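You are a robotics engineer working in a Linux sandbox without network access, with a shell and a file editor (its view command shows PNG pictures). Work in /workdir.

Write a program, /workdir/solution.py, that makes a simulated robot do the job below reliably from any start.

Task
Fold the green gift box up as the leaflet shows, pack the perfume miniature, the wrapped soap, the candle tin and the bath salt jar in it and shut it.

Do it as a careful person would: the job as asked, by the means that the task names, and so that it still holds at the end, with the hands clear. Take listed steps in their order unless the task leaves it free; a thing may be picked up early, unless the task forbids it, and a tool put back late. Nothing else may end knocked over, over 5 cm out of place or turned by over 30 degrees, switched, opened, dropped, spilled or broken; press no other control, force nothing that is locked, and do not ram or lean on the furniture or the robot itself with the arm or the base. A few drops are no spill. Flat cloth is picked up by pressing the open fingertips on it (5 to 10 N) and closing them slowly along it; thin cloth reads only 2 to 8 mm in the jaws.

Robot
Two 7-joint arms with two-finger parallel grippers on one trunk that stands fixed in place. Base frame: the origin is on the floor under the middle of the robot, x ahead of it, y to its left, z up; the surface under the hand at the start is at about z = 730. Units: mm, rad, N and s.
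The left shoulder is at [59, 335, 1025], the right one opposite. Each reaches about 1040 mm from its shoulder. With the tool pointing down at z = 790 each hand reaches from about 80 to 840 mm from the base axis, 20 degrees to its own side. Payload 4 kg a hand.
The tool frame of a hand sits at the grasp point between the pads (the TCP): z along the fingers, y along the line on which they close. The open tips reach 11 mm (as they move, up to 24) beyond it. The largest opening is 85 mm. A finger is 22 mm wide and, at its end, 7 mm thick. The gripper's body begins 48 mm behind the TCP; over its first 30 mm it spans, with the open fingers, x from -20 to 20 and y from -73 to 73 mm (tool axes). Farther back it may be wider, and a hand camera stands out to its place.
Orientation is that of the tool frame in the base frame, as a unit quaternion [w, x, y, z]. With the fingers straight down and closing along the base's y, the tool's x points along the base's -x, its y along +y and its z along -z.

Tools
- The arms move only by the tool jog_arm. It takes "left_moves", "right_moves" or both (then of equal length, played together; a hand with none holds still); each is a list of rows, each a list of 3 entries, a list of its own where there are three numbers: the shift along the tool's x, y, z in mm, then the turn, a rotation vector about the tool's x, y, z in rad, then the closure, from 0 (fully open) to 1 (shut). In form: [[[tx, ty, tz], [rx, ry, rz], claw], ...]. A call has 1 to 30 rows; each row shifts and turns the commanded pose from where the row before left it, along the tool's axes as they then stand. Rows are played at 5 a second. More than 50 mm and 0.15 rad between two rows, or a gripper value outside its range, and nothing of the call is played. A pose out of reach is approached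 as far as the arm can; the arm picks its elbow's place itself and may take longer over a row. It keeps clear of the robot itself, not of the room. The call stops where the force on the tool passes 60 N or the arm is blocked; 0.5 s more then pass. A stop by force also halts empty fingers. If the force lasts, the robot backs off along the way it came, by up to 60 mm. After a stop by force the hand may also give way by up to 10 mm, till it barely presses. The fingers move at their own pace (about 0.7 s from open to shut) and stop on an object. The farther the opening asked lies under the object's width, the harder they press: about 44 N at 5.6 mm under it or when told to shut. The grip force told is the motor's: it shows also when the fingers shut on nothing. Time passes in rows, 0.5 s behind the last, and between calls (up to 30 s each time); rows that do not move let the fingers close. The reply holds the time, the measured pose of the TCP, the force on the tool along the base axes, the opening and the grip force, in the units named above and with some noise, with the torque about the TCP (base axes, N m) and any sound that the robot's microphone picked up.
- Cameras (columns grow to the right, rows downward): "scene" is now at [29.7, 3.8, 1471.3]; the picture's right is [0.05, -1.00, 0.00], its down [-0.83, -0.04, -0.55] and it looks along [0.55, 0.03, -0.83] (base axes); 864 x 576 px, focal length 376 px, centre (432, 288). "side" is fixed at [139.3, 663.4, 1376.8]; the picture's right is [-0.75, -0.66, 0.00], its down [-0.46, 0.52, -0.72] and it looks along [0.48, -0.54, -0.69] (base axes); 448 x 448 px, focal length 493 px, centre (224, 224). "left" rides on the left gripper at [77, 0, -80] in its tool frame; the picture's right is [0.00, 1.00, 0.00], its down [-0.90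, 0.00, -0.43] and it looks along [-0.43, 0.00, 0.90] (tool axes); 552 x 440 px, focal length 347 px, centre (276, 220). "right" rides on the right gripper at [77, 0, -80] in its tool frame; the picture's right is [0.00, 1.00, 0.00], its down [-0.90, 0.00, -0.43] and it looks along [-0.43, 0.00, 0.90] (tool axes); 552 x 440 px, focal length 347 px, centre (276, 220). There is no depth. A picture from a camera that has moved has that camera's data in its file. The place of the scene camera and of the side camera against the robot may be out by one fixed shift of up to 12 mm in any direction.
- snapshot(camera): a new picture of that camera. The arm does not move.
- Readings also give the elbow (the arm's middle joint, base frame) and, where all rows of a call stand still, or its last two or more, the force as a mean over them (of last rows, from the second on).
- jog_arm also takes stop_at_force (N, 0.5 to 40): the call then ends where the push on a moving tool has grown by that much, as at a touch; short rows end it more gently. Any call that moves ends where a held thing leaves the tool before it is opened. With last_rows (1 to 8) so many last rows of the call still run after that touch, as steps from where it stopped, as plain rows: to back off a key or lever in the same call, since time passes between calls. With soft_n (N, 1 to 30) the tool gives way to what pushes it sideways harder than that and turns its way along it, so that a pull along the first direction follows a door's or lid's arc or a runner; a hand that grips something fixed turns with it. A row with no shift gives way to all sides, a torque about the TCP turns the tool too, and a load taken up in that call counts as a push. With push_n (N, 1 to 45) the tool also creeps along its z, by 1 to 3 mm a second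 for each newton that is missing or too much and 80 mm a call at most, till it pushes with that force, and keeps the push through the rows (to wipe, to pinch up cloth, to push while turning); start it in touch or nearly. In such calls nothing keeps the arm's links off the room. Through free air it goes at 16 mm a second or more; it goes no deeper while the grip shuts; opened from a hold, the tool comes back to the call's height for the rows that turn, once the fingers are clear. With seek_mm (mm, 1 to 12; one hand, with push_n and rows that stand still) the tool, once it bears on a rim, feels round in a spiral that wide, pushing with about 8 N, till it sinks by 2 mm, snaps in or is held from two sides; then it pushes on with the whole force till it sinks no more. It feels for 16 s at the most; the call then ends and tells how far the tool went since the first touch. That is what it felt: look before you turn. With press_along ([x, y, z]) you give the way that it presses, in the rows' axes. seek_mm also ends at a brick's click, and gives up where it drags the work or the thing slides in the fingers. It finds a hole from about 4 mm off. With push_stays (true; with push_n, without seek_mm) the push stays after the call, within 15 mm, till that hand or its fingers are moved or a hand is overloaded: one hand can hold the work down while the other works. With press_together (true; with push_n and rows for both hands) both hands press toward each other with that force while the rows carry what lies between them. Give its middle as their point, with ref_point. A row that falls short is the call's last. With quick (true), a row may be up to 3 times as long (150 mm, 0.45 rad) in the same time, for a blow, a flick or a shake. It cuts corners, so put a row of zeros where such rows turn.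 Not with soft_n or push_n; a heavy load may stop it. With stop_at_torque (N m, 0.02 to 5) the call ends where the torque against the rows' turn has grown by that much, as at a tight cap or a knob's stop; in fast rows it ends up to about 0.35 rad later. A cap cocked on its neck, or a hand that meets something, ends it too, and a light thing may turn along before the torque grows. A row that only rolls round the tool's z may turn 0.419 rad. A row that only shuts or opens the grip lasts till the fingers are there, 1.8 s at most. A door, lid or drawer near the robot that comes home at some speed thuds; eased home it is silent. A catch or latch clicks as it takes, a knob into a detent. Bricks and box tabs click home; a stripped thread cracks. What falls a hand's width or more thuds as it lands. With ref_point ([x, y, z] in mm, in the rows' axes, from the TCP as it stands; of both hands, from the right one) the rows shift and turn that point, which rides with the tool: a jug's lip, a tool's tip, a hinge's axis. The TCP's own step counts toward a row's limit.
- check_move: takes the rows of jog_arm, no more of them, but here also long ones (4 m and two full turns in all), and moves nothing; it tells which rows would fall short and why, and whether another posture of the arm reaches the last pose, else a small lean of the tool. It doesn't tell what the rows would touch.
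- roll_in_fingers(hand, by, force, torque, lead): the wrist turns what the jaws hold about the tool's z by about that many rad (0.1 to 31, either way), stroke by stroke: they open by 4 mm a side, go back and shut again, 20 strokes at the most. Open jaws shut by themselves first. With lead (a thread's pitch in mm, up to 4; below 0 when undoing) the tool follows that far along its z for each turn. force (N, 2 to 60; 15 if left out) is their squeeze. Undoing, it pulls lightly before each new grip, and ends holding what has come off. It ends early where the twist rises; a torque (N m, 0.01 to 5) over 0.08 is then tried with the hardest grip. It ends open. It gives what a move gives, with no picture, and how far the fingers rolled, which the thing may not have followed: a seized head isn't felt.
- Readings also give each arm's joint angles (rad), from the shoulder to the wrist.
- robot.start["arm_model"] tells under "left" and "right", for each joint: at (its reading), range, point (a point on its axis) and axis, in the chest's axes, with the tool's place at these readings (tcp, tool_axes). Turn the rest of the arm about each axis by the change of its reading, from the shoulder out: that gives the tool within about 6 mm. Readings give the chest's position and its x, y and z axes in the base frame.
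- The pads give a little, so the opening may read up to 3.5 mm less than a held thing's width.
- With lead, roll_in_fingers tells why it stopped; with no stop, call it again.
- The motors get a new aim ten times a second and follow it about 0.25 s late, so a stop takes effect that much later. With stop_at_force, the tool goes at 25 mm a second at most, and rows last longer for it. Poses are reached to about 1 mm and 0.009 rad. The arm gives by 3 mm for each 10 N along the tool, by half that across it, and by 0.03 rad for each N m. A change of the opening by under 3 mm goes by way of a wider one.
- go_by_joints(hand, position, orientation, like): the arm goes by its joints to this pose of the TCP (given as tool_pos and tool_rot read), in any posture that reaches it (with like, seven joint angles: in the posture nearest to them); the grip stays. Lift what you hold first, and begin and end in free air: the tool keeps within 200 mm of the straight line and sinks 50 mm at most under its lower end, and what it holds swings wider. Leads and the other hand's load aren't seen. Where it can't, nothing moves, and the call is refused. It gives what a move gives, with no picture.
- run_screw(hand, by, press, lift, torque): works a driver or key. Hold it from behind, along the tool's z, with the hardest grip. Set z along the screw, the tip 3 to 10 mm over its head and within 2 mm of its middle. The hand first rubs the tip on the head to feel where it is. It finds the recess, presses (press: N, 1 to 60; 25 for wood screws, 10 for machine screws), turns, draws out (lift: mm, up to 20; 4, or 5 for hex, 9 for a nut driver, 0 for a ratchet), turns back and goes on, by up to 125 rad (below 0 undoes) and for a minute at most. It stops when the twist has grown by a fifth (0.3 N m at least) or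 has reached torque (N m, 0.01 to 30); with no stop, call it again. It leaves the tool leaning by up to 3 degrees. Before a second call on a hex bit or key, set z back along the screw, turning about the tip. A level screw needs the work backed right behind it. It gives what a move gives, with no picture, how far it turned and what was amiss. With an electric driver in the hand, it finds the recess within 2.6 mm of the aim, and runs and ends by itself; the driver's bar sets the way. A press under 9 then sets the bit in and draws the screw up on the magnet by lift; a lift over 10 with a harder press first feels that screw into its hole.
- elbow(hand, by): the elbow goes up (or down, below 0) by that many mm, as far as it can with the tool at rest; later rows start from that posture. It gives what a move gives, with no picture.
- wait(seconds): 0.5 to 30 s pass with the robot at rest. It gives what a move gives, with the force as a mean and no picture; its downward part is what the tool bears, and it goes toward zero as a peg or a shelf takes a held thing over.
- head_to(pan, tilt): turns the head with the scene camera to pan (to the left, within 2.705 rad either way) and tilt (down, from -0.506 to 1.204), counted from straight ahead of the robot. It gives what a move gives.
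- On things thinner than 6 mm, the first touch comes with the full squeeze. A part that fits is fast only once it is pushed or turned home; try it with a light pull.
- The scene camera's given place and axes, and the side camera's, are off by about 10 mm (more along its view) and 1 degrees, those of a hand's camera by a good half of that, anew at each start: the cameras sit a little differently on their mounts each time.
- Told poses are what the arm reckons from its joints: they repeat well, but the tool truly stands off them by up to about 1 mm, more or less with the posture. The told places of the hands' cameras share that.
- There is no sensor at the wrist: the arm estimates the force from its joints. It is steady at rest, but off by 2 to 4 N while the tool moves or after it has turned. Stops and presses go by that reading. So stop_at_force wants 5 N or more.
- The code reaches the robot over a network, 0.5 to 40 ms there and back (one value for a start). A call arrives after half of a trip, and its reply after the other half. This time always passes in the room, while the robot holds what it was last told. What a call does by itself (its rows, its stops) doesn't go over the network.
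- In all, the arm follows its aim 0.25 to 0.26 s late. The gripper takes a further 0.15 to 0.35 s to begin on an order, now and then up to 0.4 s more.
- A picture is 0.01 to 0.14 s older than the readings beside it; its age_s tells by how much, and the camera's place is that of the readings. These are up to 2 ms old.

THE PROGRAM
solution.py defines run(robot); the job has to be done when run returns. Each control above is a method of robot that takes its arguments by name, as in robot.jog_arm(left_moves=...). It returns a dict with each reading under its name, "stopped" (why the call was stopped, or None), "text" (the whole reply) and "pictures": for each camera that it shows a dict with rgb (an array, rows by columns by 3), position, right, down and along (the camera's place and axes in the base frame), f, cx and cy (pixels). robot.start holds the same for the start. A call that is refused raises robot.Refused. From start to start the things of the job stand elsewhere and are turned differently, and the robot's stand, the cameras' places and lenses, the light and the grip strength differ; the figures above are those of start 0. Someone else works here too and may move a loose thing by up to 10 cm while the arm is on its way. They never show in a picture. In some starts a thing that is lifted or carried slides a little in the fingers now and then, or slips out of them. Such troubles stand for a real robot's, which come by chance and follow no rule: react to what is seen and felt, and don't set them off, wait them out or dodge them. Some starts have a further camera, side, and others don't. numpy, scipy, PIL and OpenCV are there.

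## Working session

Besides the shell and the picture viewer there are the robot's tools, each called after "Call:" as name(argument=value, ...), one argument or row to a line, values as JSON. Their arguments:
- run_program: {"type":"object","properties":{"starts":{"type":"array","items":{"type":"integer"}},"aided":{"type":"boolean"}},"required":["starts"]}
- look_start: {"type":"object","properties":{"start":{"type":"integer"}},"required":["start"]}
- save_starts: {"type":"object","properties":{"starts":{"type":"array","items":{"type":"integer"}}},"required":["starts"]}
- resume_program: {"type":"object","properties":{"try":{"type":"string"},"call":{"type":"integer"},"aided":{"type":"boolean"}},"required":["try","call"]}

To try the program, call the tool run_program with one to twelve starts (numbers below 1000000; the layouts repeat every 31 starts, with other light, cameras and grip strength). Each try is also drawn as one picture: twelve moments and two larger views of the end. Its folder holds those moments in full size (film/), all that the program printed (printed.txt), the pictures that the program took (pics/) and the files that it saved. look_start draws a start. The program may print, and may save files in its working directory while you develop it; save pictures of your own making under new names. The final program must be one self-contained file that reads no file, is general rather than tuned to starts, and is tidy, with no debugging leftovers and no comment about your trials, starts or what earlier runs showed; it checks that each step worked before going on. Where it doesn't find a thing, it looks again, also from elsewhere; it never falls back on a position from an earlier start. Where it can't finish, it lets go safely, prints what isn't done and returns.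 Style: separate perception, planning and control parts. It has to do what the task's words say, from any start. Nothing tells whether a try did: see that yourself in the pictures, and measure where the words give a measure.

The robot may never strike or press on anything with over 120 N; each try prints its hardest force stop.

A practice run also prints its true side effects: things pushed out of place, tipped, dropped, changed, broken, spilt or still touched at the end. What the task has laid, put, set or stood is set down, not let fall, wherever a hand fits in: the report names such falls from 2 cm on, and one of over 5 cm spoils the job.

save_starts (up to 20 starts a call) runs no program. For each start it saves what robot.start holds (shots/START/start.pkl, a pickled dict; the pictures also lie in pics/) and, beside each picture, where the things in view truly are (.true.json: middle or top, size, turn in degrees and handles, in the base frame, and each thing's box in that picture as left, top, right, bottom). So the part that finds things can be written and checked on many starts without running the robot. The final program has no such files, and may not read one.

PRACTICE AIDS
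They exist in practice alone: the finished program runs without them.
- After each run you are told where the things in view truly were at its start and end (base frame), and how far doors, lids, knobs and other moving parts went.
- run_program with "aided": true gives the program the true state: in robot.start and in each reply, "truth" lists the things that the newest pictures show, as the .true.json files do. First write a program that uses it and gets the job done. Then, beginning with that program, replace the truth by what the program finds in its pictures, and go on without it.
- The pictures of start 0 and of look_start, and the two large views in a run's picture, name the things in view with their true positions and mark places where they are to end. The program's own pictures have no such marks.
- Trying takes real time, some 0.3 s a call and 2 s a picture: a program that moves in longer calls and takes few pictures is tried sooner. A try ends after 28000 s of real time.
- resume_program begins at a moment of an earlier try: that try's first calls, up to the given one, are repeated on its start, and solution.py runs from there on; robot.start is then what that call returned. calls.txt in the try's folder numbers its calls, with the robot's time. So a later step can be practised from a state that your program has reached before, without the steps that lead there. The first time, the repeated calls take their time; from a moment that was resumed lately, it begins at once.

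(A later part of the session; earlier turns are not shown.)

```bash
cd /workdir && cat src/p3*.py
```

```text
# ======================================================================================
# Planning. A hand's pose is the place of its shut fingertips and its axes.
# ======================================================================================

SHOULDERS = {"left": vec(59, 335, 1025), "right": vec(59, -335, 1025)}
UPPER_ARM, FOREARM = 420.0, 314.0
AWKWARD, IMPOSSIBLE = 1.7, 50.0
GRASP_HEIGHT = 3.0
SHUT_BALLS = hand_balls() - [0, 0, TIP, 0]
OUTER_BALLS = SHUT_BALLS[[0, 2, 5, 7, 12, 18]]


def hand_axes(camera, toward=0.0, lean=0.0):
    """Axes of a hand with its camera to one bearing and its top leaning toward another."""
    upright = np.stack([heading(camera), -heading(camera + 90.0), -UP], 1)
    return turn(heading(toward + 90.0), lean) @ upright


PARKED = {"left": (vec(330, 410, 950), hand_axes(-25)), "right": (vec(330, -410, 950), hand_axes(25))}


def split_axes(axes):
    """The reverse of hand_axes: the camera's bearing and the lean as a rotation vector."""
    across = np.cross(-UP, axes[:, 2])
    lean = unit(across) * np.arcsin(min(np.linalg.norm(across), 1.0))
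    return bearing(Rotation.from_rotvec(-lean).apply(axes[:, 0].copy())), lean


def balls_at(tips, axes, balls=SHUT_BALLS):
    return tips[..., None, :] + np.einsum("...ij,bj->...bi", axes, balls[:, :3])


def hands_gap(tips_a, axes_a, tips_b, axes_b):
    apart = balls_at(tips_a, axes_a)[..., None, :] - balls_at(tips_b, axes_b)[..., None, :, :]
    return (np.linalg.norm(apart, axis=-1) - SHUT_BALLS[:, 3:] - SHUT_BALLS[:, 3]).min((-1, -2))


def excess(value, easy, limit):
    """Cost that grows from 0 at `easy` to 1 at `limit` and leaps beyond."""
    part = np.maximum((value - easy) / (limit - easy), 0)
    return part ** 2 + IMPOSSIBLE * (part > 1)


def forearm_at(hand, tips, axes):
    """Three points from the wrist toward the elbow, with the elbow up."""
    wrist = tips - axes[..., 2] * (TIP + WRIST)
    span = wrist - SHOULDERS[hand]
    reach, along = np.linalg.norm(span, axis=-1, keepdims=True), unit(span)
    upper = (UPPER_ARM ** 2 - FOREARM ** 2 + reach ** 2) / (2 * reach)
    rise = np.sqrt(np.maximum(UPPER_ARM ** 2 - upper ** 2, 0))
    back = unit(along * (upper - reach) + unit(UP - along * along[..., 2:]) * rise)
    return np.stack([wrist + back * length for length in (0, 95, 190)], -2)


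def posture(hand, forearm, axes):
    """Reach (mm), wrist bend and wrist roll (degrees) of an arm."""
    forward = unit(forearm[..., 0, :] - forearm[..., 1, :])
    bend = np.degrees(np.arccos(np.clip(np.sum(forward * axes[..., 2], -1), -1, 1)))
    hinge = np.cross(forward, axes[..., 2])
    roll = np.degrees(np.arctan2(np.sum(hinge * axes[..., 0], -1), -np.sum(hinge * axes[..., 1], -1)))
    return np.linalg.norm(forearm[..., 0, :] - SHOULDERS[hand], axis=-1), bend, roll


def crowding(left, right):
    """Cost of two forearms that are near each other or crossed."""
    apart = np.min([np.sum((left[..., i, :] - right[..., j, :]) ** 2, -1) for i in range(3) for j in range(3)], 0)
    between = (left - right)[..., 0, :2]
    aside = [np.sum(between * unit((arm[..., 0, :] - SHOULDERS[hand])[..., 1::-1]) * [-1, 1], -1)
             for hand, arm in zip(HANDS, (left, right))]
    return excess(np.sqrt(apart), 165, 112) + excess(np.maximum(*aside), 70, 10)


@dataclass
class Block:
    """Something to keep clear of: a cuboid on the table whose -y face may lean back."""
    pose: np.ndarray
    size: tuple
    slope: float = 0.0

    def gap(self, points):
        x, y, z = np.moveaxis(to_local(self.pose, points), -1, 0)
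        before = (self.slope * z - self.size[1] / 2 - y) / np.hypot(1, self.slope)
        outside = np.stack([abs(x) - self.size[0] / 2, np.maximum(before, y - self.size[1] / 2), z - self.size[2]])
        return np.linalg.norm(np.maximum(outside, 0), axis=0) + np.minimum(outside.max(0), 0)

    def corners(self):
        return to_base(self.pose, [(x * self.size[0] / 2, y * self.size[1] / 2, 0) for x in (-1, 1) for y in (-1, 1)])


class Room:
    """The things round the box, and the part of the table that is known to be there."""

    BORNE = vec(*[(x, y, 0) for x in (-90, 90) for y in (-72, 225)])

    def __init__(self):
        self.blocks = {"trunk": Block(vec(0, 0, 0), (260, 500, 900))}
        self.table = np.empty((0, 3))

    def add(self, name, block):
        self.blocks[name] = block
        self.note_table(block.corners())

    def note_table(self, points):
        points = np.concatenate([self.table, points])
        self.table = points[ConvexHull(points[:, :2]).vertices]

    def gap(self, points, ignore=None):
        return np.min([block.gap(points) for name, block in self.blocks.items() if name != ignore], 0)

    def over_edge(self, points):
        return hull_distance(self.table, points)

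    def strain(self, hand, tips, axes, ignore=None):
        """Cost of a hand's pose: reach, wrist angles and nearness to things."""
        reach, bend, roll = posture(hand, forearm_at(hand, tips, axes), axes)
        gap = (self.gap(balls_at(tips, axes, OUTER_BALLS), ignore) - OUTER_BALLS[:, 3]).min(-1)
        return (excess(reach, 620, 720) + excess(reach, 370, 280) + excess(bend, 38, 16) + excess(bend, 95, 112)
                + excess(abs(roll), 120, 158) + excess(gap, 35, 8))


def glide(room, hand, start, end):
    """Tips and axes from one pose to another, turning whichever way round is easier on the wrist."""
    (first, first_lean), (last, last_lean) = split_axes(start[1]), split_axes(end[1])
    short = wrap(last - first)

    def poses(swing, count):
        leans = Rotation.from_rotvec(np.linspace(first_lean, last_lean, count)).as_matrix()
        return np.linspace(start[0], end[0], count), leans @ [hand_axes(c) for c in np.linspace(first, first + swing, count)]
    swing = min((short, short - np.copysign(360, short)),
                key=lambda swing: room.strain(hand, *poses(swing, 25)).mean() + abs(swing) / 1000)
    turned = np.radians(abs(swing)) + np.linalg.norm(last_lean - first_lean)
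    return lambda count: poses(swing, count + 1), int(max(np.linalg.norm(end[0] - start[0]) / 44, turned / 0.135)) + 1


def transit(room, starts, ends):
    """Paths for both hands from one pair of poses to another, clear of each other and of the room."""
    def apart(poses, hand, distance):
        wrists = {h: tip - axes[:, 2] * 150 for h, (tip, axes) in poses.items()}
        return poses[hand][0] + unit((wrists[hand] - wrists[other(hand)]) * [1, 1, 0]) * distance, poses[hand][1]

    def homeward(poses, hand, distance):
        way = PARKED[hand][0] - poses[hand][0]
        return poses[hand][0] + unit(way) * min(distance, np.linalg.norm(way)), poses[hand][1]

    def together(firsts, lasts):
        glides = {hand: glide(room, hand, firsts[hand], lasts[hand]) for hand in HANDS}
        count = max(count for _, count in glides.values())
        return {hand: poses(count) for hand, (poses, _) in glides.items()}

    def cost(legs):
        left, right = ([np.concatenate([leg[hand][part] for leg in legs]) for part in (0, 1)] for hand in HANDS)
        costs = (excess(hands_gap(*left, *right), 35, 5) + room.strain("left", *left) + room.strain("right", *right)
                 + crowding(forearm_at("left", *left), forearm_at("right", *right)))
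        return costs.max() + costs.sum() / 30 + len(costs) / 100

    options = []
    for dodge, distance in [(apart, 0), (apart, 60), (apart, 130), (homeward, 100), (homeward, 220), (homeward, 600)]:
        first, last = ({hand: dodge(poses, hand, distance) for hand in HANDS} for poses in (starts, ends))
        ways_out = [together(starts, first), together(last, ends)] if distance else []
        for halfway in [[]] + [[{hand: last[hand], other(hand): first[other(hand)]}] for hand in HANDS]:
            stops = [first] + halfway + [last]
            options.append(ways_out[:1] + [together(*pair) for pair in zip(stops, stops[1:])] + ways_out[1:])
    legs = min(options, key=cost)
    return {hand: [pose for leg in legs for pose in list(zip(*leg[hand]))[1:]] for hand in HANDS}


def viewpoint(room, hand, target, distance, turns):
    """The easiest pose from which the hand's camera looks at a target; `turns` are counted from the arm's way."""
    ahead = bearing(target - SHOULDERS[hand])
    poses = []
    for swing, lean in itertools.product(turns, (0, 10, 20, 30, 40)):
        axes = hand_axes(ahead + swing, ahead + 180, lean)
        poses.append((target - axes @ (CAMERA_PLACE + CAMERA_VIEW * distance), axes, lean / 60))
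    return min(poses, key=lambda pose: room.strain(hand, *pose[:2]) + pose[2])[:2]


def spread_out(poses, points):
    """Box-frame points (any shape) at each of many box poses."""
    origins, frames = frame(poses)
    return np.einsum("pij,...j->p...i", frames, points) + origins.reshape(-1, *[1] * (points.ndim - 1), 3)


class Role:
    """The ways in which one hand can play its part: for each, its key poses in the box frame and a cost."""

    def __init__(self, ways, costs=None):
        self.tips = np.array([[tip for tip, _ in way] for way in ways], float)
        self.axes = np.array([[axes for _, axes in way] for way in ways])
        self.costs = np.zeros(len(ways)) if costs is None else np.array(costs, float)

    def keep(self, which):
        self.tips, self.axes, self.costs = self.tips[which], self.axes[which], self.costs[which]

    def at(self, room, hand, poses):
        """For each box pose and way: the cost, and the forearm's places."""
        tips, axes = spread_out(poses, self.tips), np.einsum("pij,nkjl->pnkil", frame(poses)[1], self.axes)
        return room.strain(hand, tips, axes).max(-1) + self.costs, forearm_at(hand, tips, axes)


def working(tips, options):
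    """Passing the tips with one attitude. An option is (camera, toward, lean, shift of the tips, cost)."""
    return Role([[(np.add(tip, shift), hand_axes(*attitude)) for tip in tips] for *attitude, shift, _ in options],
                [option[-1] for option in options])


def upright(tips, cameras):
    return working(tips, [(camera, 0, 0, 0, 0) for camera in cameras])


def edge_on(tips, outward, play, most_twist):
    """Pushing at a card's edge: the hand may turn or lean along the edge, and shift along it."""
    attitudes = [(0, 0, 0), (-most_twist, 0, 0.3), (most_twist, 0, 0.3), (0, -14, 0.4), (0, 14, 0.4)]
    return working(tips, [(outward + side + twist, outward + 90, lean, heading(outward + 90) * shift,
                           cost + abs(shift) / 200) for side in (0, 180) for twist, lean, cost in attitudes
                          for shift in {0, -play, play}])


def holding(spots, angles):
    """Pressing on one of the spots at any lean that clears the standing panels."""
    leans = [(0, 0), *itertools.product(range(0, 360, 45), (14, 27))]
    options = list(itertools.product(enumerate(spots), range(0, 360, 45), leans))
    role = Role([[((*spot, CARD + lean / 6), hand_axes(camera, toward, lean))]
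                 for (_, spot), camera, (toward, lean) in options],
                [0.15 * rank + lean / 150 for (rank, _), _, (_, lean) in options])
    edges = to_local((0, 0, 0), BLANK.edges((0, 0, 0), angles)[::3])
    edges = np.concatenate([edges[edges[:, 2] > 12], [(0, 0, -999)]])
    gap = cKDTree(edges).query(balls_at(role.tips[:, 0], role.axes[:, 0]))[0] - SHUT_BALLS[:, 3]
    role.costs += excess(gap.min(1), 16, 4)
    return role


@dataclass
class Stance:
    """Which hand does what in a step: its key poses in the box frame."""
    cost: float
    worker: str
    keys: dict


class Step:
    """One step of the leaflet: what moves, the hinge angles it should leave, and the hands' parts."""

    def __init__(self, picture, name, motion, where, leaves, goal, worker, helper=None):
        self.name, self.motion, self.where, self.leaves, self.goal = name, motion, where, leaves, goal
        self.picture, self.worker, self.helper = picture, worker, helper
        if helper:
            gap = hands_gap(worker.tips[:, None], worker.axes[:, None], helper.tips, helper.axes).min(-1)
            aside = np.abs(np.cross(unit(worker.tips[:, 0] - worker.tips[:, -1])[:, None],
                                    worker.tips[:, None, 0] - helper.tips[:, 0])[..., 2])
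            pairs = excess(gap, 38, 8) + helper.costs + (motion == "raise_flap") * excess(aside, 0, 60)
            useful = (pairs < 1.3).any(0)
            self.pairs = (pairs - helper.costs)[:, useful]
            helper.keep(useful)

    def choices(self, room, poses):
        """The likeliest choices at each box pose: costs, and for each the hand, its way and the helper's way."""
        costs, choices, rows = [], [], np.arange(len(poses))[:, None]
        for number, hand in enumerate(HANDS):
            cost, arm = self.worker.at(room, hand, poses)
            if self.motion == "pack":
                cost = cost + room.strain(hand, to_base(room.blocks["board"].pose, UP * 90), PARKED[hand][1])
            way = helper_way = np.indices(cost.shape)[1]
            if self.helper:
                helper_cost, helper_arm = self.helper.at(room, other(hand), poses)
                cost = (cost[:, :, None] + helper_cost[:, None] + self.pairs).reshape(len(poses), -1)
                best = np.argpartition(cost, min(80, cost.shape[1] - 1))[:, :80]
                way, helper_way = np.unravel_index(best, self.pairs.shape)
                arms = {hand: arm[rows, way], other(hand): helper_arm[rows, helper_way]}
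                cost = cost[rows, best] + crowding(**arms).max(-1)
            costs.append(cost)
            choices.append(np.stack([np.full_like(way, number), way, helper_way], -1))
        return np.concatenate(costs, 1), np.concatenate(choices, 1)

    def stance(self, room, pose):
        costs, choices = self.choices(room, pose[None])
        hand, way, helper_way = choices[0, np.argmin(costs)]
        keys = {HANDS[hand]: list(zip(self.worker.tips[way], self.worker.axes[way]))}
        if self.helper:
            keys[HANDS[1 - hand]] = list(zip(self.helper.tips[helper_way], self.helper.axes[helper_way]))
        return Stance(costs.min(), HANDS[hand], keys)


def leaflet_steps():
    """The steps in the leaflet's order."""
    steps, angles, sides = [], {}, (("left", -1), ("right", 1))

    def add(picture, name, motion, where, leaves, goal, worker, spots=None):
        angles.update(leaves)
        steps.append(Step(picture, name, motion, where, leaves, goal, worker, spots and holding(spots, angles)))

    def add_flap(picture, name, hinge, outward, length, leaves, goal, spots):
        tips = [vec(*hinge, 0) + heading(outward) * out + UP * z for out, z in ((length + 22, 1), (-16, 10))]
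        add(picture, name, "raise_flap", (heading(outward), length), leaves, {name: goal},
            edge_on(tips, outward, 30, 30), spots)

    for side, s in sides:
        leaves = {side + " side": 89, side + " front ear": -38, side + " back ear": -38}
        add_flap(2, side + " side", (s * 96.5, 0), 90 - s * 90, 38.5, leaves, (83, 93), [(-s * 5, 0), (-s * 30, 0), (-s * 52, 0)])
    ear_options = [(camera, toward, lean, 0, lean / 40 + camera % 180 / 600) for camera in range(0, 360, 90)
                   for toward, lean in ((0, 0), (0, 12), (90, 12), (180, 12), (270, 12))]
    for (side, sx), (end, sy) in itertools.product(sides, (("back", 1), ("front", -1))):
        name = f"{side} {end} ear"
        tips = [(sx * 140, sy * 70, 10), (sx * 96, sy * 112, 12), (sx * 68, sy * 52, 16)]
        add(3, name, "swing_ear", (sx, sy), {name: 92 if sy > 0 else 86}, {name: (85, 112) if sy > 0 else (70, 100)},
            working(tips, ear_options), [(-sx * 5, -sy * 10), (-sx * 40, -sy * 35)])
    add(4, "front wall", "roll_wall", (), {"front wall": 89, "wall top": 76, "inner wall": 102},
        {"front wall": (80, 98), "wall top": (60, 100), "inner wall": (50, 115)},
        edge_on([(0, -180, 1), (0, -88, 65), (0, -40, 4)], 270, 0, 8), [(0, 35), (0, 52), (-35, 45), (35, 45)])
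    add(5, "tabs", "lock_wall", (), {"front wall": 90, "wall top": 88, "inner wall": 91, "left side": 89,
                                  "right side": 89, "left front ear": 90, "right front ear": 90},
        {"front wall": (85, 96)}, upright([(0, -62, 5), (0, -73, 42)], (0, 180)))
    for side, s in sides:
        add_flap(6, side + " wing", (s * 92, 196), 90 - s * 90, 29.5, {side + " wing": 91}, (86, 104),
                 [(-s * 5, 196), (-s * 30, 196), (-s * 52, 196)])
    add_flap(6, "flap", (0, 257.7), 90, 30, {"flap": 52}, (42, 66), [(0, 165), (0, 145), (0, 125)])
    add(6.5, "goods", "pack", (), {}, {}, upright([(x, y, 10) for x in (-42, 42) for y in (-27, 28)], range(0, 360, 90)))
    back = [((0, 300, 1), 0), ((0, 160, 120), 20), ((0, 118, 8), 20), ((0, 82, 25), 16), ((0, 72, 42), 0)]
    front = [((2, -22, 5), 10)] * 3 + [((0, -87, 8), 28), ((0, -72, 45), 3)]
    twists = (0, -15, 15, -30, 30)
    steps.append(Step(7, "lid", "shut_lid", (), {"back wall": 88, "lid": 93, "flap": 86},
                      {"back wall": (82, 96), "lid": (84, 102)},
                      Role([[(tip, hand_axes(90, 90, lean)) for tip, lean in back]]),
                      Role([[(tip, hand_axes(270 + twist, 270, lean)) for tip, lean in front] for twist in twists],
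                           [abs(twist) / 50 for twist in twists])))
    return steps


def due(steps):
    """The steps that may come next: those of the first one's picture in the leaflet."""
    return [step for step in steps if step.picture == steps[0].picture]


def pose_costs(room, steps, poses):
    """For each box pose, the cost of going on there; steps that need the box moved again count as AWKWARD."""
    total, alive = np.zeros(len(poses)), np.ones(len(poses), bool)
    for number, (_, group) in enumerate(itertools.groupby(steps, lambda step: step.picture)):
        group = list(group)
        costs = np.full((len(group), len(poses)), AWKWARD)
        for first in range(0, alive.sum(), 200):
            chunk = np.flatnonzero(alive)[first:first + 200]
            costs[:, chunk] = [step.choices(room, poses[chunk])[0].min(1) for step in group]
        total += np.minimum(costs, AWKWARD).sum(0) + (number == 0) * costs.min(0)
        alive &= costs.max(0) < AWKWARD
    return total


def plan_grasp(room, good, place, foot_z, box_pose, neighbours):
    """(hand, its pose at the good, its axes at the slot in the box frame), for the least strain."""
    tip = vec(*place[:2], foot_z + GRASP_HEIGHT)
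    slot = to_base(box_pose, (*good.slot, CARD + GRASP_HEIGHT))
    cameras = np.arange(0, 360, 15) if good.is_round else place[2] + vec(90, 270)
    options = []
    for hand in HANDS:
        def at_good(camera):
            fingers = tip + np.outer((-1, 1), heading(camera + 90)) * (good.size[0] / 2 + 14) + UP * 12
            gap = min([block.gap(fingers).min() for block in neighbours] + [99]) - 12
            return room.strain(hand, tip, hand_axes(camera), ignore="board") + excess(gap, 12, -6)

        def at_slot(camera):
            return room.strain(hand, slot, hand_axes(box_pose[2] + camera))
        pick, put = min(cameras, key=at_good), min((90, 270) if good.is_round else (0, 180), key=at_slot)
        options.append((at_good(pick) + at_slot(put), hand, (tip, hand_axes(pick)), hand_axes(put)))
    return min(options, key=lambda option: option[0])[1:]


def slide_route(room, pose, angles, steps):
    """Where to slide the box for the steps: (gain, hand, its grip on a standing side, box poses on the way)."""
    ticks = [np.arange(-400, 401, 20.0)] * 2 + [np.arange(-210, 211, 10.0)]
    ticks = [t[(t == 0) | ((t + at > low) & (t + at < high))] + at
             for t, at, low, high in zip(ticks, pose, (280, -200, -999), (720, 420, 999))]
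    shape = tuple(map(len, ticks))
    poses = np.stack(np.meshgrid(*ticks, indexing="ij"), -1).reshape(-1, 3)
    start = np.argmin(np.abs(poses - pose).sum(1))
    outline = to_local(pose, BLANK.edges(pose, angles)[BLANK.is_cut][::5]) * [1, 1, 0]
    gap = room.gap(spread_out(poses, outline)).min(1)
    hazard = excess(gap, 35, min(8, gap[start] - 1)) + excess(room.over_edge(poses), -60, 0)
    index = np.arange(len(poses)).reshape(shape)
    padded = np.pad(index, 1, constant_values=-1)
    links = []
    for move in itertools.product((0, 1, 2), repeat=3):
        ends = padded[tuple(slice(m, m + n) for m, n in zip(move, shape))]
        links.append(np.stack([index, ends])[:, (ends >= 0) & (ends != index)])
    first, second = np.concatenate(links, 1)
    lengths = np.linalg.norm((poses[first] - poses[second]) * [1, 1, 3], axis=1)
    routes = []
    for hand, (side, s), camera in itertools.product(HANDS, (("left", -1), ("right", 1)), (90, 270)):
        if 70 < angles.get(side + " side", 0) < 105:
            grip = upright([(s * 96.5, 0, 12)], [camera])
            cost = hazard + grip.at(room, hand, poses)[0][:, 0]
            free = (cost[first] < IMPOSSIBLE) & (cost[second] < IMPOSSIBLE)
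            graph = csr_matrix(((lengths * (1 + cost[second]))[free], (first[free], second[free])), (len(poses),) * 2)
            routes.append((hand, grip, *dijkstra(graph, indices=start, return_predecessors=True)))
    if not routes:
        return 0.0, None, None, []
    effort = np.array([route[2] for route in routes]) / 1200
    borne = room.over_edge(spread_out(poses, room.BORNE)).max(1) < 3
    goals = np.flatnonzero((np.isfinite(effort.min(0)) & borne & (gap > 25)) | (index.ravel() == start))
    totals = pose_costs(room, steps, poses[goals]) + effort.min(0)[goals]
    way = [goals[np.argmin(totals)]]
    hand, grip, _, previous = routes[np.argmin(effort[:, way[0]])]
    while way[-1] != start:
        way.append(previous[way[-1]])
    gain = pose_costs(room, steps, pose[None])[0] - totals.min()
    return gain, hand, (grip.tips[0, 0], grip.axes[0, 0]), poses[way[::-1]]
```

```bash
cd /workdir && cat src/p4*.py
```

```text
# ======================================================================================
# Control
# ======================================================================================

JOINT_GIVE = vec(1.0, 1.0, 1.0, 1.0, 1.6, 1.6, 1.6) * 1e-6     # rad per N mm
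HAND_GIVE = vec(0.22, 0.22, 0.32)                               # mm per N along the tool's axes
MOST_GIVE = 29.0
FULL_OPENING = 85.0
PAD = vec(*[(x, y, 0) for x in (-10.6, 10.6) for y in (-6.5, 6.5)])
FINGERS = np.concatenate([PAD, [(x, y, -6) for x in (-7.5, 7.5) for y in (-12.5, 12.5)]])


def tip_retreat(opening):
    """How far the fingertips draw back as they open."""
    return 56.7 - np.sqrt(57.0 ** 2 - (opening / 2 - 6) ** 2)


class Arms:
    """Both arms: what they were told, what they report and how they give under load."""

    def __init__(self, robot):
        self.robot, self.reply, self.model = robot, robot.start, robot.start["arm_model"]
        self.aims = {hand: self.pose(hand) for hand in HANDS}
        self.openings = dict.fromkeys(HANDS, FULL_OPENING)
        self.clicks = 0

    def take(self, reply):
        self.reply = reply
        self.clicks += reply["text"].count("click")

    def pose(self, hand):
        axes = Rotation.from_quat(np.roll(self.reply[hand + "_tool_rot"], -1)).as_matrix()
        return vec(*self.reply[hand + "_tool_pos"]) + axes[:, 2] * TIP, axes

    def width(self, hand):
        return self.reply[hand + "_grip_width"]

    def balls(self):
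        """Balls (x, y, z, radius) that wrap both arms."""
        balls = []
        for hand in HANDS:
            (tip, axes), elbow = self.pose(hand), vec(*self.reply[hand + "_elbow"])
            own = hand_balls(self.width(hand))
            balls.append(np.c_[tip + (own[:, :3] - UP * TIP) @ axes.T, own[:, 3]])
            for end, radius in ((tip - axes[:, 2] * (TIP + WRIST), 55), (SHOULDERS[hand], 68)):
                balls.append(np.c_[np.linspace(elbow, end, 8), np.full(8, radius)])
        return np.concatenate(balls)

    def give(self, hand):
        """The matrix that takes a force at the fingertips to how far they yield."""
        model, (tip, axes) = self.model[hand], self.pose(hand)
        rot, shift = np.transpose(self.reply["chest axes"]), vec(*self.reply["chest position"])
        levers = []
        for point, axis, at, now in zip(model["point"], model["axis"], model["at"], self.reply[hand + "_joint angles"]):
            levers.append(np.cross(rot @ unit(axis), tip - rot @ point - shift))
            step = turn(axis, np.degrees(now - at))
            rot, shift = rot @ step, shift + rot @ (point - step @ point)
        return np.transpose(levers) * JOINT_GIVE @ levers + axes * HAND_GIVE @ axes.T

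    def lag(self, hand):
        """How far the fingertips stay short of their aim."""
        return self.aims[hand][0] - self.pose(hand)[0]

    def rows(self, paths, pace):
        """The jog rows that lead the hands together through their poses, `pace` mm a row at most."""
        rows = {hand: [] for hand in paths}
        for index in range(max(map(len, paths.values()))):
            legs, count = {}, 1
            for hand, path in paths.items():
                (tip, axes), (new_tip, new_axes) = self.aims[hand], path[min(index, len(path) - 1)]
                spin = Rotation.from_matrix(axes.T @ new_axes).as_rotvec()
                count = max(count, np.linalg.norm(new_tip - tip) / pace, np.linalg.norm(spin) / 0.14)
                legs[hand], self.aims[hand] = (tip, axes, new_tip - tip, spin), (new_tip, new_axes)
            count = int(np.ceil(count - 1e-6))
            for hand, (tip, axes, shift, spin) in legs.items():
                step = Rotation.from_rotvec(spin / count).as_matrix()
                for _ in range(count):
                    move = axes.T @ shift / count - (step[:, 2] - UP) * TIP
                    rows[hand].append([move.tolist(), (spin / count).tolist(), 1 - self.openings[hand] / FULL_OPENING])
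                    axes = axes @ step
        return rows

    def play(self, paths, pace=45.0):
        rows = self.rows(paths, pace)
        for first in range(0, len(next(iter(rows.values()))), 30):
            self.take(self.robot.jog_arm(**{hand + "_moves": rows[hand][first:first + 30] for hand in paths}))
            fault = self.reply["stopped"] or ("out of reach" in self.reply["text"] and "a pose was out of reach")
            if fault:
                self.aims.update({hand: self.pose(hand) for hand in paths})
                raise Trouble(fault)

    def play_free(self, paths, pace=45.0):
        """Move through free air, and take up the small error with which the hands arrive."""
        self.play({hand: list(path) + [path[-1]] for hand, path in paths.items()}, pace)
        for hand in paths:
            if np.linalg.norm(self.lag(hand)) > 6:
                raise Trouble(f"the {hand} hand did not arrive")
            self.aims[hand] = self.pose(hand)[0], self.aims[hand][1]

    def grip(self, hand, opening):
        self.openings[hand] = float(np.clip(opening, 0, FULL_OPENING))
        self.play({hand: [self.aims[hand]]})

    def wait(self, seconds):
        self.take(self.robot.wait(seconds=seconds))

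    def rise(self, height):
        """Take off any push, then lift both hands straight up to a height over the table."""
        poses = {hand: (self.pose(hand)[0], self.aims[hand][1]) for hand in HANDS}
        if max(np.linalg.norm(self.lag(hand)) for hand in HANDS) > 3:
            self.play({hand: [(tip + UP, axes)] for hand, (tip, axes) in poses.items()}, 8)
        self.play({hand: [(tip + UP * max(TABLE_Z + height - tip[2], 0), axes)]
                   for hand, (tip, axes) in poses.items()}, 25)

    def reset(self, hand, tip, axes):
        """Go to a pose by the joints, into the plain elbow-up posture."""
        side = 1 if hand == "left" else -1
        swing = -side * np.radians(bearing(tip - SHOULDERS[hand]))
        roll = wrap(np.pi - side * np.radians(bearing(-axes[:, 0])) - swing, 2 * np.pi)
        self.take(self.robot.go_by_joints(
            hand=hand, position=(tip - axes[:, 2] * TIP).tolist(), like=[swing, 0.5, 0, 1.5, 0, 1.1, roll],
            orientation=np.roll(Rotation.from_matrix(axes).as_quat(), 1).tolist()))
        self.aims[hand] = self.pose(hand) if self.reply["stopped"] else (tip, axes)


class Finger:
    """One hand, addressed in the box frame."""

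    def __init__(self, arms, hand, box):
        self.arms, self.hand, self.box = arms, hand, box

    def axes(self):
        return frame(self.box.pose)[1].T @ self.arms.aims[self.hand][1]

    def tip(self):
        return to_local(self.box.pose, self.arms.pose(self.hand)[0])

    def aim(self, tip, push=(0, 0, 0), axes=None):
        """The pose to ask for so that the tip, held back at `tip`, pushes with the force `push`."""
        turned = frame(self.box.pose)[1]
        give = self.arms.give(self.hand) @ turned @ push
        give *= MOST_GIVE / max(np.linalg.norm(give), MOST_GIVE)
        return to_base(self.box.pose, tip) + give, turned @ (self.axes() if axes is None else axes)

    def touching(self, point, normal, axes=None, corners=FINGERS):
        """Where the tip is when the fingers touch, at `point`, a surface with that outward normal."""
        corners = corners @ (self.axes() if axes is None else axes).T
        heights = corners @ normal
        weights = np.exp((heights.min() - heights) / 1.2)
        corner = weights @ corners / weights.sum()
        return point - corner + normal * (corner @ normal - heights.min())

    def follow(self, aims, pace=45.0):
        self.arms.play({self.hand: aims}, pace)

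    def move(self, tip, push=(0, 0, 0), pace=25.0):
        self.follow([self.aim(tip, push)], pace)

    def move_free(self, tip, pace=25.0):
        self.arms.play_free({self.hand: [self.aim(tip)]}, pace)

    def stand_off(self, out):
        """From a point on the table to the tip, when the pad stands there and faces against `out`."""
        pad = PAD @ self.axes().T
        return -out * (pad @ out).min() - UP * pad[:, 2].min()


def swung(out, degrees):
    """The ways along a panel and toward which it turns, when it is folded up by an angle."""
    a = np.radians(degrees)
    return out * np.cos(a) + UP * np.sin(a), UP * np.cos(a) - out * np.sin(a)


def hold_down(finger, spot, force, brace=(0, 0, 0)):
    """Press on the card at a spot (x, y, height of its surface)."""
    tip = vec(*spot[:2], finger.touching(vec(*spot), UP)[2])
    finger.move(tip - UP, pace=4)
    finger.move(tip, brace - UP * force, pace=6)
    if abs(finger.tip()[2] - tip[2]) > 6:
        raise Trouble("the holding finger did not land on the card")


def find_edge(finger, edge, out, force):
    """Slide the pad over the table against a cut edge and push on it; returns where the tip then is."""
    tip = edge + finger.stand_off(out)
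    finger.move_free(tip + out * 9 + UP * 7)
    finger.move(tip + out * 9, -UP * 4, pace=4)
    tip[2] = max(finger.tip()[2], tip[2] - 0.7)
    expected = tip @ out
    finger.move(tip - out * 4, -UP * 5, pace=4)
    for _ in range(4):
        finger.move(tip, -out * force - UP * 3, pace=4)
        short = (finger.tip() - tip) @ out
        tip = tip + out * short
        if abs(tip @ out - expected) > 10:
            raise Trouble("the card's edge was not where it was seen")
        if abs(short) < 1.2:
            break
    return tip


def loosen_edge(finger, tip, out, force):
    """Lift a pushed edge a little and let it sink gently, so that it stays just off the table; push on it anew."""
    finger.follow([finger.aim(tip + UP * z, -out * force) for z in (8, 5)]
                  + [finger.aim(tip + UP * 4), finger.aim(tip + UP * 3 + out * 3)], 2)
    finger.follow([finger.aim(tip + out * 3, -UP * 2), finger.aim(tip, -out * force - UP * 2)], 3)


def lift_edge(finger, tip, out, length, force, lead):
    """Lead a pushed edge up round its hinge to 60 degrees; friction makes it follow."""
    pivot, aims = tip - out * length + UP * 0.5, []
    for angle in np.linspace(0, 61, int(11 + length / 11) + 1)[1:]:
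        along, ahead = swung(out, angle)
        tip = pivot + along * length + ahead * lead * np.interp(angle, [0, 14, 25, 60], [0, 0.7, 0.9, 0.4])
        aims.append(finger.aim(tip, -along * force * np.interp(angle, [25, 60], [1, 0.8])))
    finger.follow(aims)


def crease(finger, hinge, out, length, angle, force, seconds):
    """Push a half-raised panel upright and on to `angle`, so that it stands when it has sprung back."""
    radius, stand_off = 0.7 * length, finger.stand_off(out)

    def on_panel(degrees):
        along, ahead = swung(out, degrees)
        return finger.touching(hinge + UP * CARD / 2 + along * radius - ahead * CARD / 2, -ahead)

    def pressing(degrees, push):
        return finger.aim(on_panel(degrees), swung(out, degrees)[1] * push)
    clear = hinge + stand_off + out * (length + 6)
    finger.follow([finger.aim(clear + UP * max(finger.tip()[2] - 4, 5)), finger.aim(clear + UP * 5)], 12)
    finger.follow([finger.aim(hinge + stand_off + out * length * np.cos(np.radians(d))
                              + UP * np.interp(d, [25, 90], [5, radius]), -out * 6) for d in np.linspace(25, 80, 8)]
                  + [pressing(d, np.interp(d, [80, angle - 20, angle], [4, min(force, 8), force]))
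                     for d in np.linspace(84, angle, int((angle - 80) / 9) + 1)])
    for _ in range(3):
        short = (on_panel(angle) - finger.tip()) @ swung(out, angle)[1]
        if short < 0.6:
            break
        force += min(2.2 * short, 5)
        finger.follow([pressing(angle, force)])
    finger.arms.wait(seconds)
    finger.follow([pressing(d, 0) for d in np.linspace(angle - 10, 70, 5)]
                  + [finger.aim(hinge + stand_off + out * 24 + UP * radius)])


def swing_ear(finger, sx, sy, angle, force, seconds):
    """Sweep an ear in round its upright hinge."""
    def pressing(degrees, push):
        a = np.radians(degrees)
        along, normal = vec(-sx * np.sin(a), sy * np.cos(a), 0), vec(sx * np.cos(a), sy * np.sin(a), 0)
        point = vec(96.5 * sx, 73.3 * sy, np.interp(degrees, [20, 110], [10, 16])) + along * 27
        return finger.aim(point + normal * (CARD / 2 - (FINGERS @ finger.axes().T @ normal).min()), -normal * push)
    finger.follow([pressing(-65, 0)] + [pressing(d, np.interp(d, [angle - 20, angle], [2, force]))
                                        for d in np.linspace(-65, angle, 19)], 15)
    finger.arms.wait(seconds)
    finger.follow([pressing(d, 0) for d in np.linspace(angle - 15, 55, 7)])


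def square_side(finger, sx, sy):
    """From beside a folded ear, go round the corner and push its side upright again."""
    out = vec(sx, 0, 0)
    upright = finger.touching(vec(97.5 * sx, 48 * sy, 0), out) * [1, 1, 0] + UP * 26
    finger.follow([finger.aim(upright + out * 17 + vec(0, sy * 52, 0)), finger.aim(upright + out * 17)], 25)
    finger.follow([finger.aim(upright, -out * 4)] * 2 + [finger.aim(upright + out * 8)], 5)


def roll_wall(finger, is_curled):
    """Push the raised front strip upright, then over the ears and down to the floor of the box."""
    out = vec(0, -1, 0)

    def leading(y, z, push=(0, 0, 0)):
        return finger.aim(vec(0, y, z) + finger.stand_off(out), push)

    def trailing(y, z, push):
        return finger.aim(vec(0, y, z) + finger.stand_off(-out), push)
    if is_curled:
        aims = [leading(-125, 47), leading(-102, 47)]
        for wall, distance in np.linspace((52, 10), (90, 24), 9):
            along, ahead = swung(out, wall + 90)
            point = out * 76.5 + UP * CARD + swung(out, wall)[0] * 38 + swung(out, wall + 50)[0] * 7 + along * distance
            aims.append(leading(*point[1:], ahead * 6 + along * 2.5))
        aims += [trailing(y, z, -out * 4 - UP * 12) for y, z in np.linspace((-68, 45), (-62, 41), 3)]
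        aims += [trailing(y, z, -UP * 8) for y, z in np.linspace((-60, 36), (-54, 22), 4)]
    else:
        aims = [leading(y, z) for y, z in ((-108, 68), (-98, 66), (-88, 65), (-78, 64))]
        for angle in np.arange(35, 131, 5.0):
            along, ahead = swung(out, 90 + angle)
            point = vec(0, -76.5, 39.5) + 7 * swung(out, 90 + angle / 2)[0] + along * 28 - ahead * CARD / 2
            aims.append(finger.aim(finger.touching(point, -ahead, corners=PAD), ahead * 6))
    finger.follow(aims + [trailing(-52, z, out * 3 - UP * 4) for z in np.linspace(20, CARD, 7)], 15)


def push_tabs(finger):
    """Push the inner wall's foot over the floor to its slots, with a drag upward that eases the tabs along."""
    out, low = vec(0, -1, 0), finger.tip()[2] + 0.5
    for force in (10, 16, 20, 23, 25, 25, 25):
        finger.move((0, finger.tip()[1] - 1, low), (out + UP * 0.25) * force, pace=3)
    finger.move(finger.tip(), out * 16 - UP * 6, pace=4)
    finger.move(finger.tip() - out * 6, pace=6)


def pinch_wall(finger):
    """Squeeze the inner wall against the front wall, low down, till its tabs stand over their slots."""
    arms, hand = finger.arms, finger.hand
    arms.grip(hand, 52)
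    finger.move_free(vec(0, -60, 48))
    finger.move(vec(0, -60, 22), pace=6)
    if arms.lag(hand)[2] < -5:
        raise Trouble("the fingers landed on the front wall")
    finger.move(vec(0, -60, 3), pace=6)
    for opening in (36, 24, 0):
        arms.openings[hand] = opening
        finger.move(vec(0, -78 + max(opening, 10) / 2, 5.2 - tip_retreat(opening)), pace=4)
        arms.wait(0.6)
    width = arms.width(hand)
    arms.grip(hand, 26)
    finger.move(vec(0, -72, 58))
    arms.grip(hand, 0)
    return width


def on_lid(wall, lid, distance):
    """A point on the lid's outer face at a distance from its hinge, for angles of back wall and lid."""
    back = vec(0, 1, 0)
    along, ahead = swung(back, wall + lid)
    return vec(0, 76.5, CARD / 2) + swung(back, wall)[0] * 38 + along * distance - ahead * CARD / 2


class LidHand:
    """A hand at the back (side 1) or front (side -1) of the box, led by the pad's edge that faces it."""

    def __init__(self, finger, side):
        self.finger, self.side, self.camera = finger, side, split_axes(finger.axes())[0]

    def aim(self, point, lean, push=(0, 0, 0)):
        axes = hand_axes(self.camera, 90 * self.side, lean)
        return self.finger.aim(self.finger.touching(vec(*point), vec(0, self.side, 0), axes, PAD), push, axes)

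    def trace(self, points, lean, pace=45.0, push=(0, 0, 0)):
        """Lead the edge through points (y, z) in the box's middle plane."""
        self.finger.follow([self.aim((0, *point), lean, push) for point in points], pace)

    def carry(self, keys, rows=4):
        """Lead the edge over the lid by keys (back wall's angle, lid's angle, distance, lift, lean)."""
        aims = []
        for first, last in zip(keys, keys[1:]):
            for wall, lid, distance, lift, lean in np.linspace(first, last, rows + 1)[1:]:
                aims.append(self.aim(on_lid(wall, lid, distance) + UP * lift, lean))
        self.finger.follow(aims)


def crease_lid(back):
    """With the floor held down, raise the lid and fold it till it and the back wall stay half raised."""
    find_edge(back.finger, vec(0, 259.2, 0), vec(0, 1, 0), 10)
    back.carry([(0, 0, 138, 0, 0), (4, 12, 138, 0, 0), (9, 28, 139, 0, 0), (12, 46, 140, 0, 0)])
    back.trace([(270, 100), (290, 16)], 0, 20)
    back.carry([(0, 14, 165, -22, 0), (0, 15, 143, -22, 0), (8, 38, 143, -22, 8), (10, 62, 121, 0, 20),
                (9, 83, 105, 0, 20), (3, 89, 50, 0, 20), (0, 88, 10, 0, 20)])
    back.trace([(114, 8), (112, 8)] + [on_lid(a, 0, 0)[1:] + [-2.5 - 1.5 * np.sin(np.radians(a)), 9]
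                                       for a in (4, 8, 12, 16, 21, 26, 31, 36, 41, 46)], 20)
    back.finger.arms.wait(2)
    back.trace([(100, 26), (110, 18), (125, 12), (160, 12)], 20)


def crease_back_wall(back, front):
    """With the front hand as a stop, push the back wall upright."""
    front.trace([(-96, 55)], 28)
    front.trace([(-96, 12), (-90, 12)], 28, 15)
    front.trace([(-78, 12)], 28, 4)
    points = [(76.5 + 38 * np.cos(np.radians(a)) - 6, 1.5 + 38 * np.sin(np.radians(a)) - np.interp(a, [22, 45, 90], [7, 8, 12]))
              for a in np.linspace(28, 98, 12)]
    back.trace([(140, 9), (122, 9), (113, 9), (109, 9)] + points, 16)
    back.finger.arms.wait(4)
    back.trace([(80, 27), (92, 26), (105, 24), (120, 24)], 16)


def pin_lid(back):
    """Bring the lid over and pin its hinge down on the back ears."""
    back.carry([(30, 50, 17, 0, 16), (48, 50, 17, 0, 16), (66, 54, 17, 0, 16), (84, 60, 17, 0, 16),
                (92, 66, 17, 0, 16), (92, 72, 17, -2, 16)])
    back.finger.follow([back.aim((0, 60, 45.5), 16, vec(0, -2, -24))], 3)


def tuck_lid(back, front):
    """Push the flap in over the front wall, let the lid sink, and press it home."""
    front.trace([(-104, 30)], 20)
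    front.trace([(y, 45) for y in (-104, -92, -87, -83, -79, -75, -71, -67, -64, -61)], 3)
    back.finger.follow([back.aim((0, y, z), lean, vec(0, -5, -26))
                        for y, z, lean in np.linspace((62, 45.5, 16), (61, 41, 0), 7)[1:]])
    front.finger.follow([front.aim((x, -61, 45), 3) for x in (20, -20, 0)], 7)
    front.trace([(-70, 45), (-80, 48), (-85, 75), (-40, 80)], 3, 20)
    front.trace([(-40, 37)], 3, 6, -UP * 8)
    back.finger.arms.wait(5)
```

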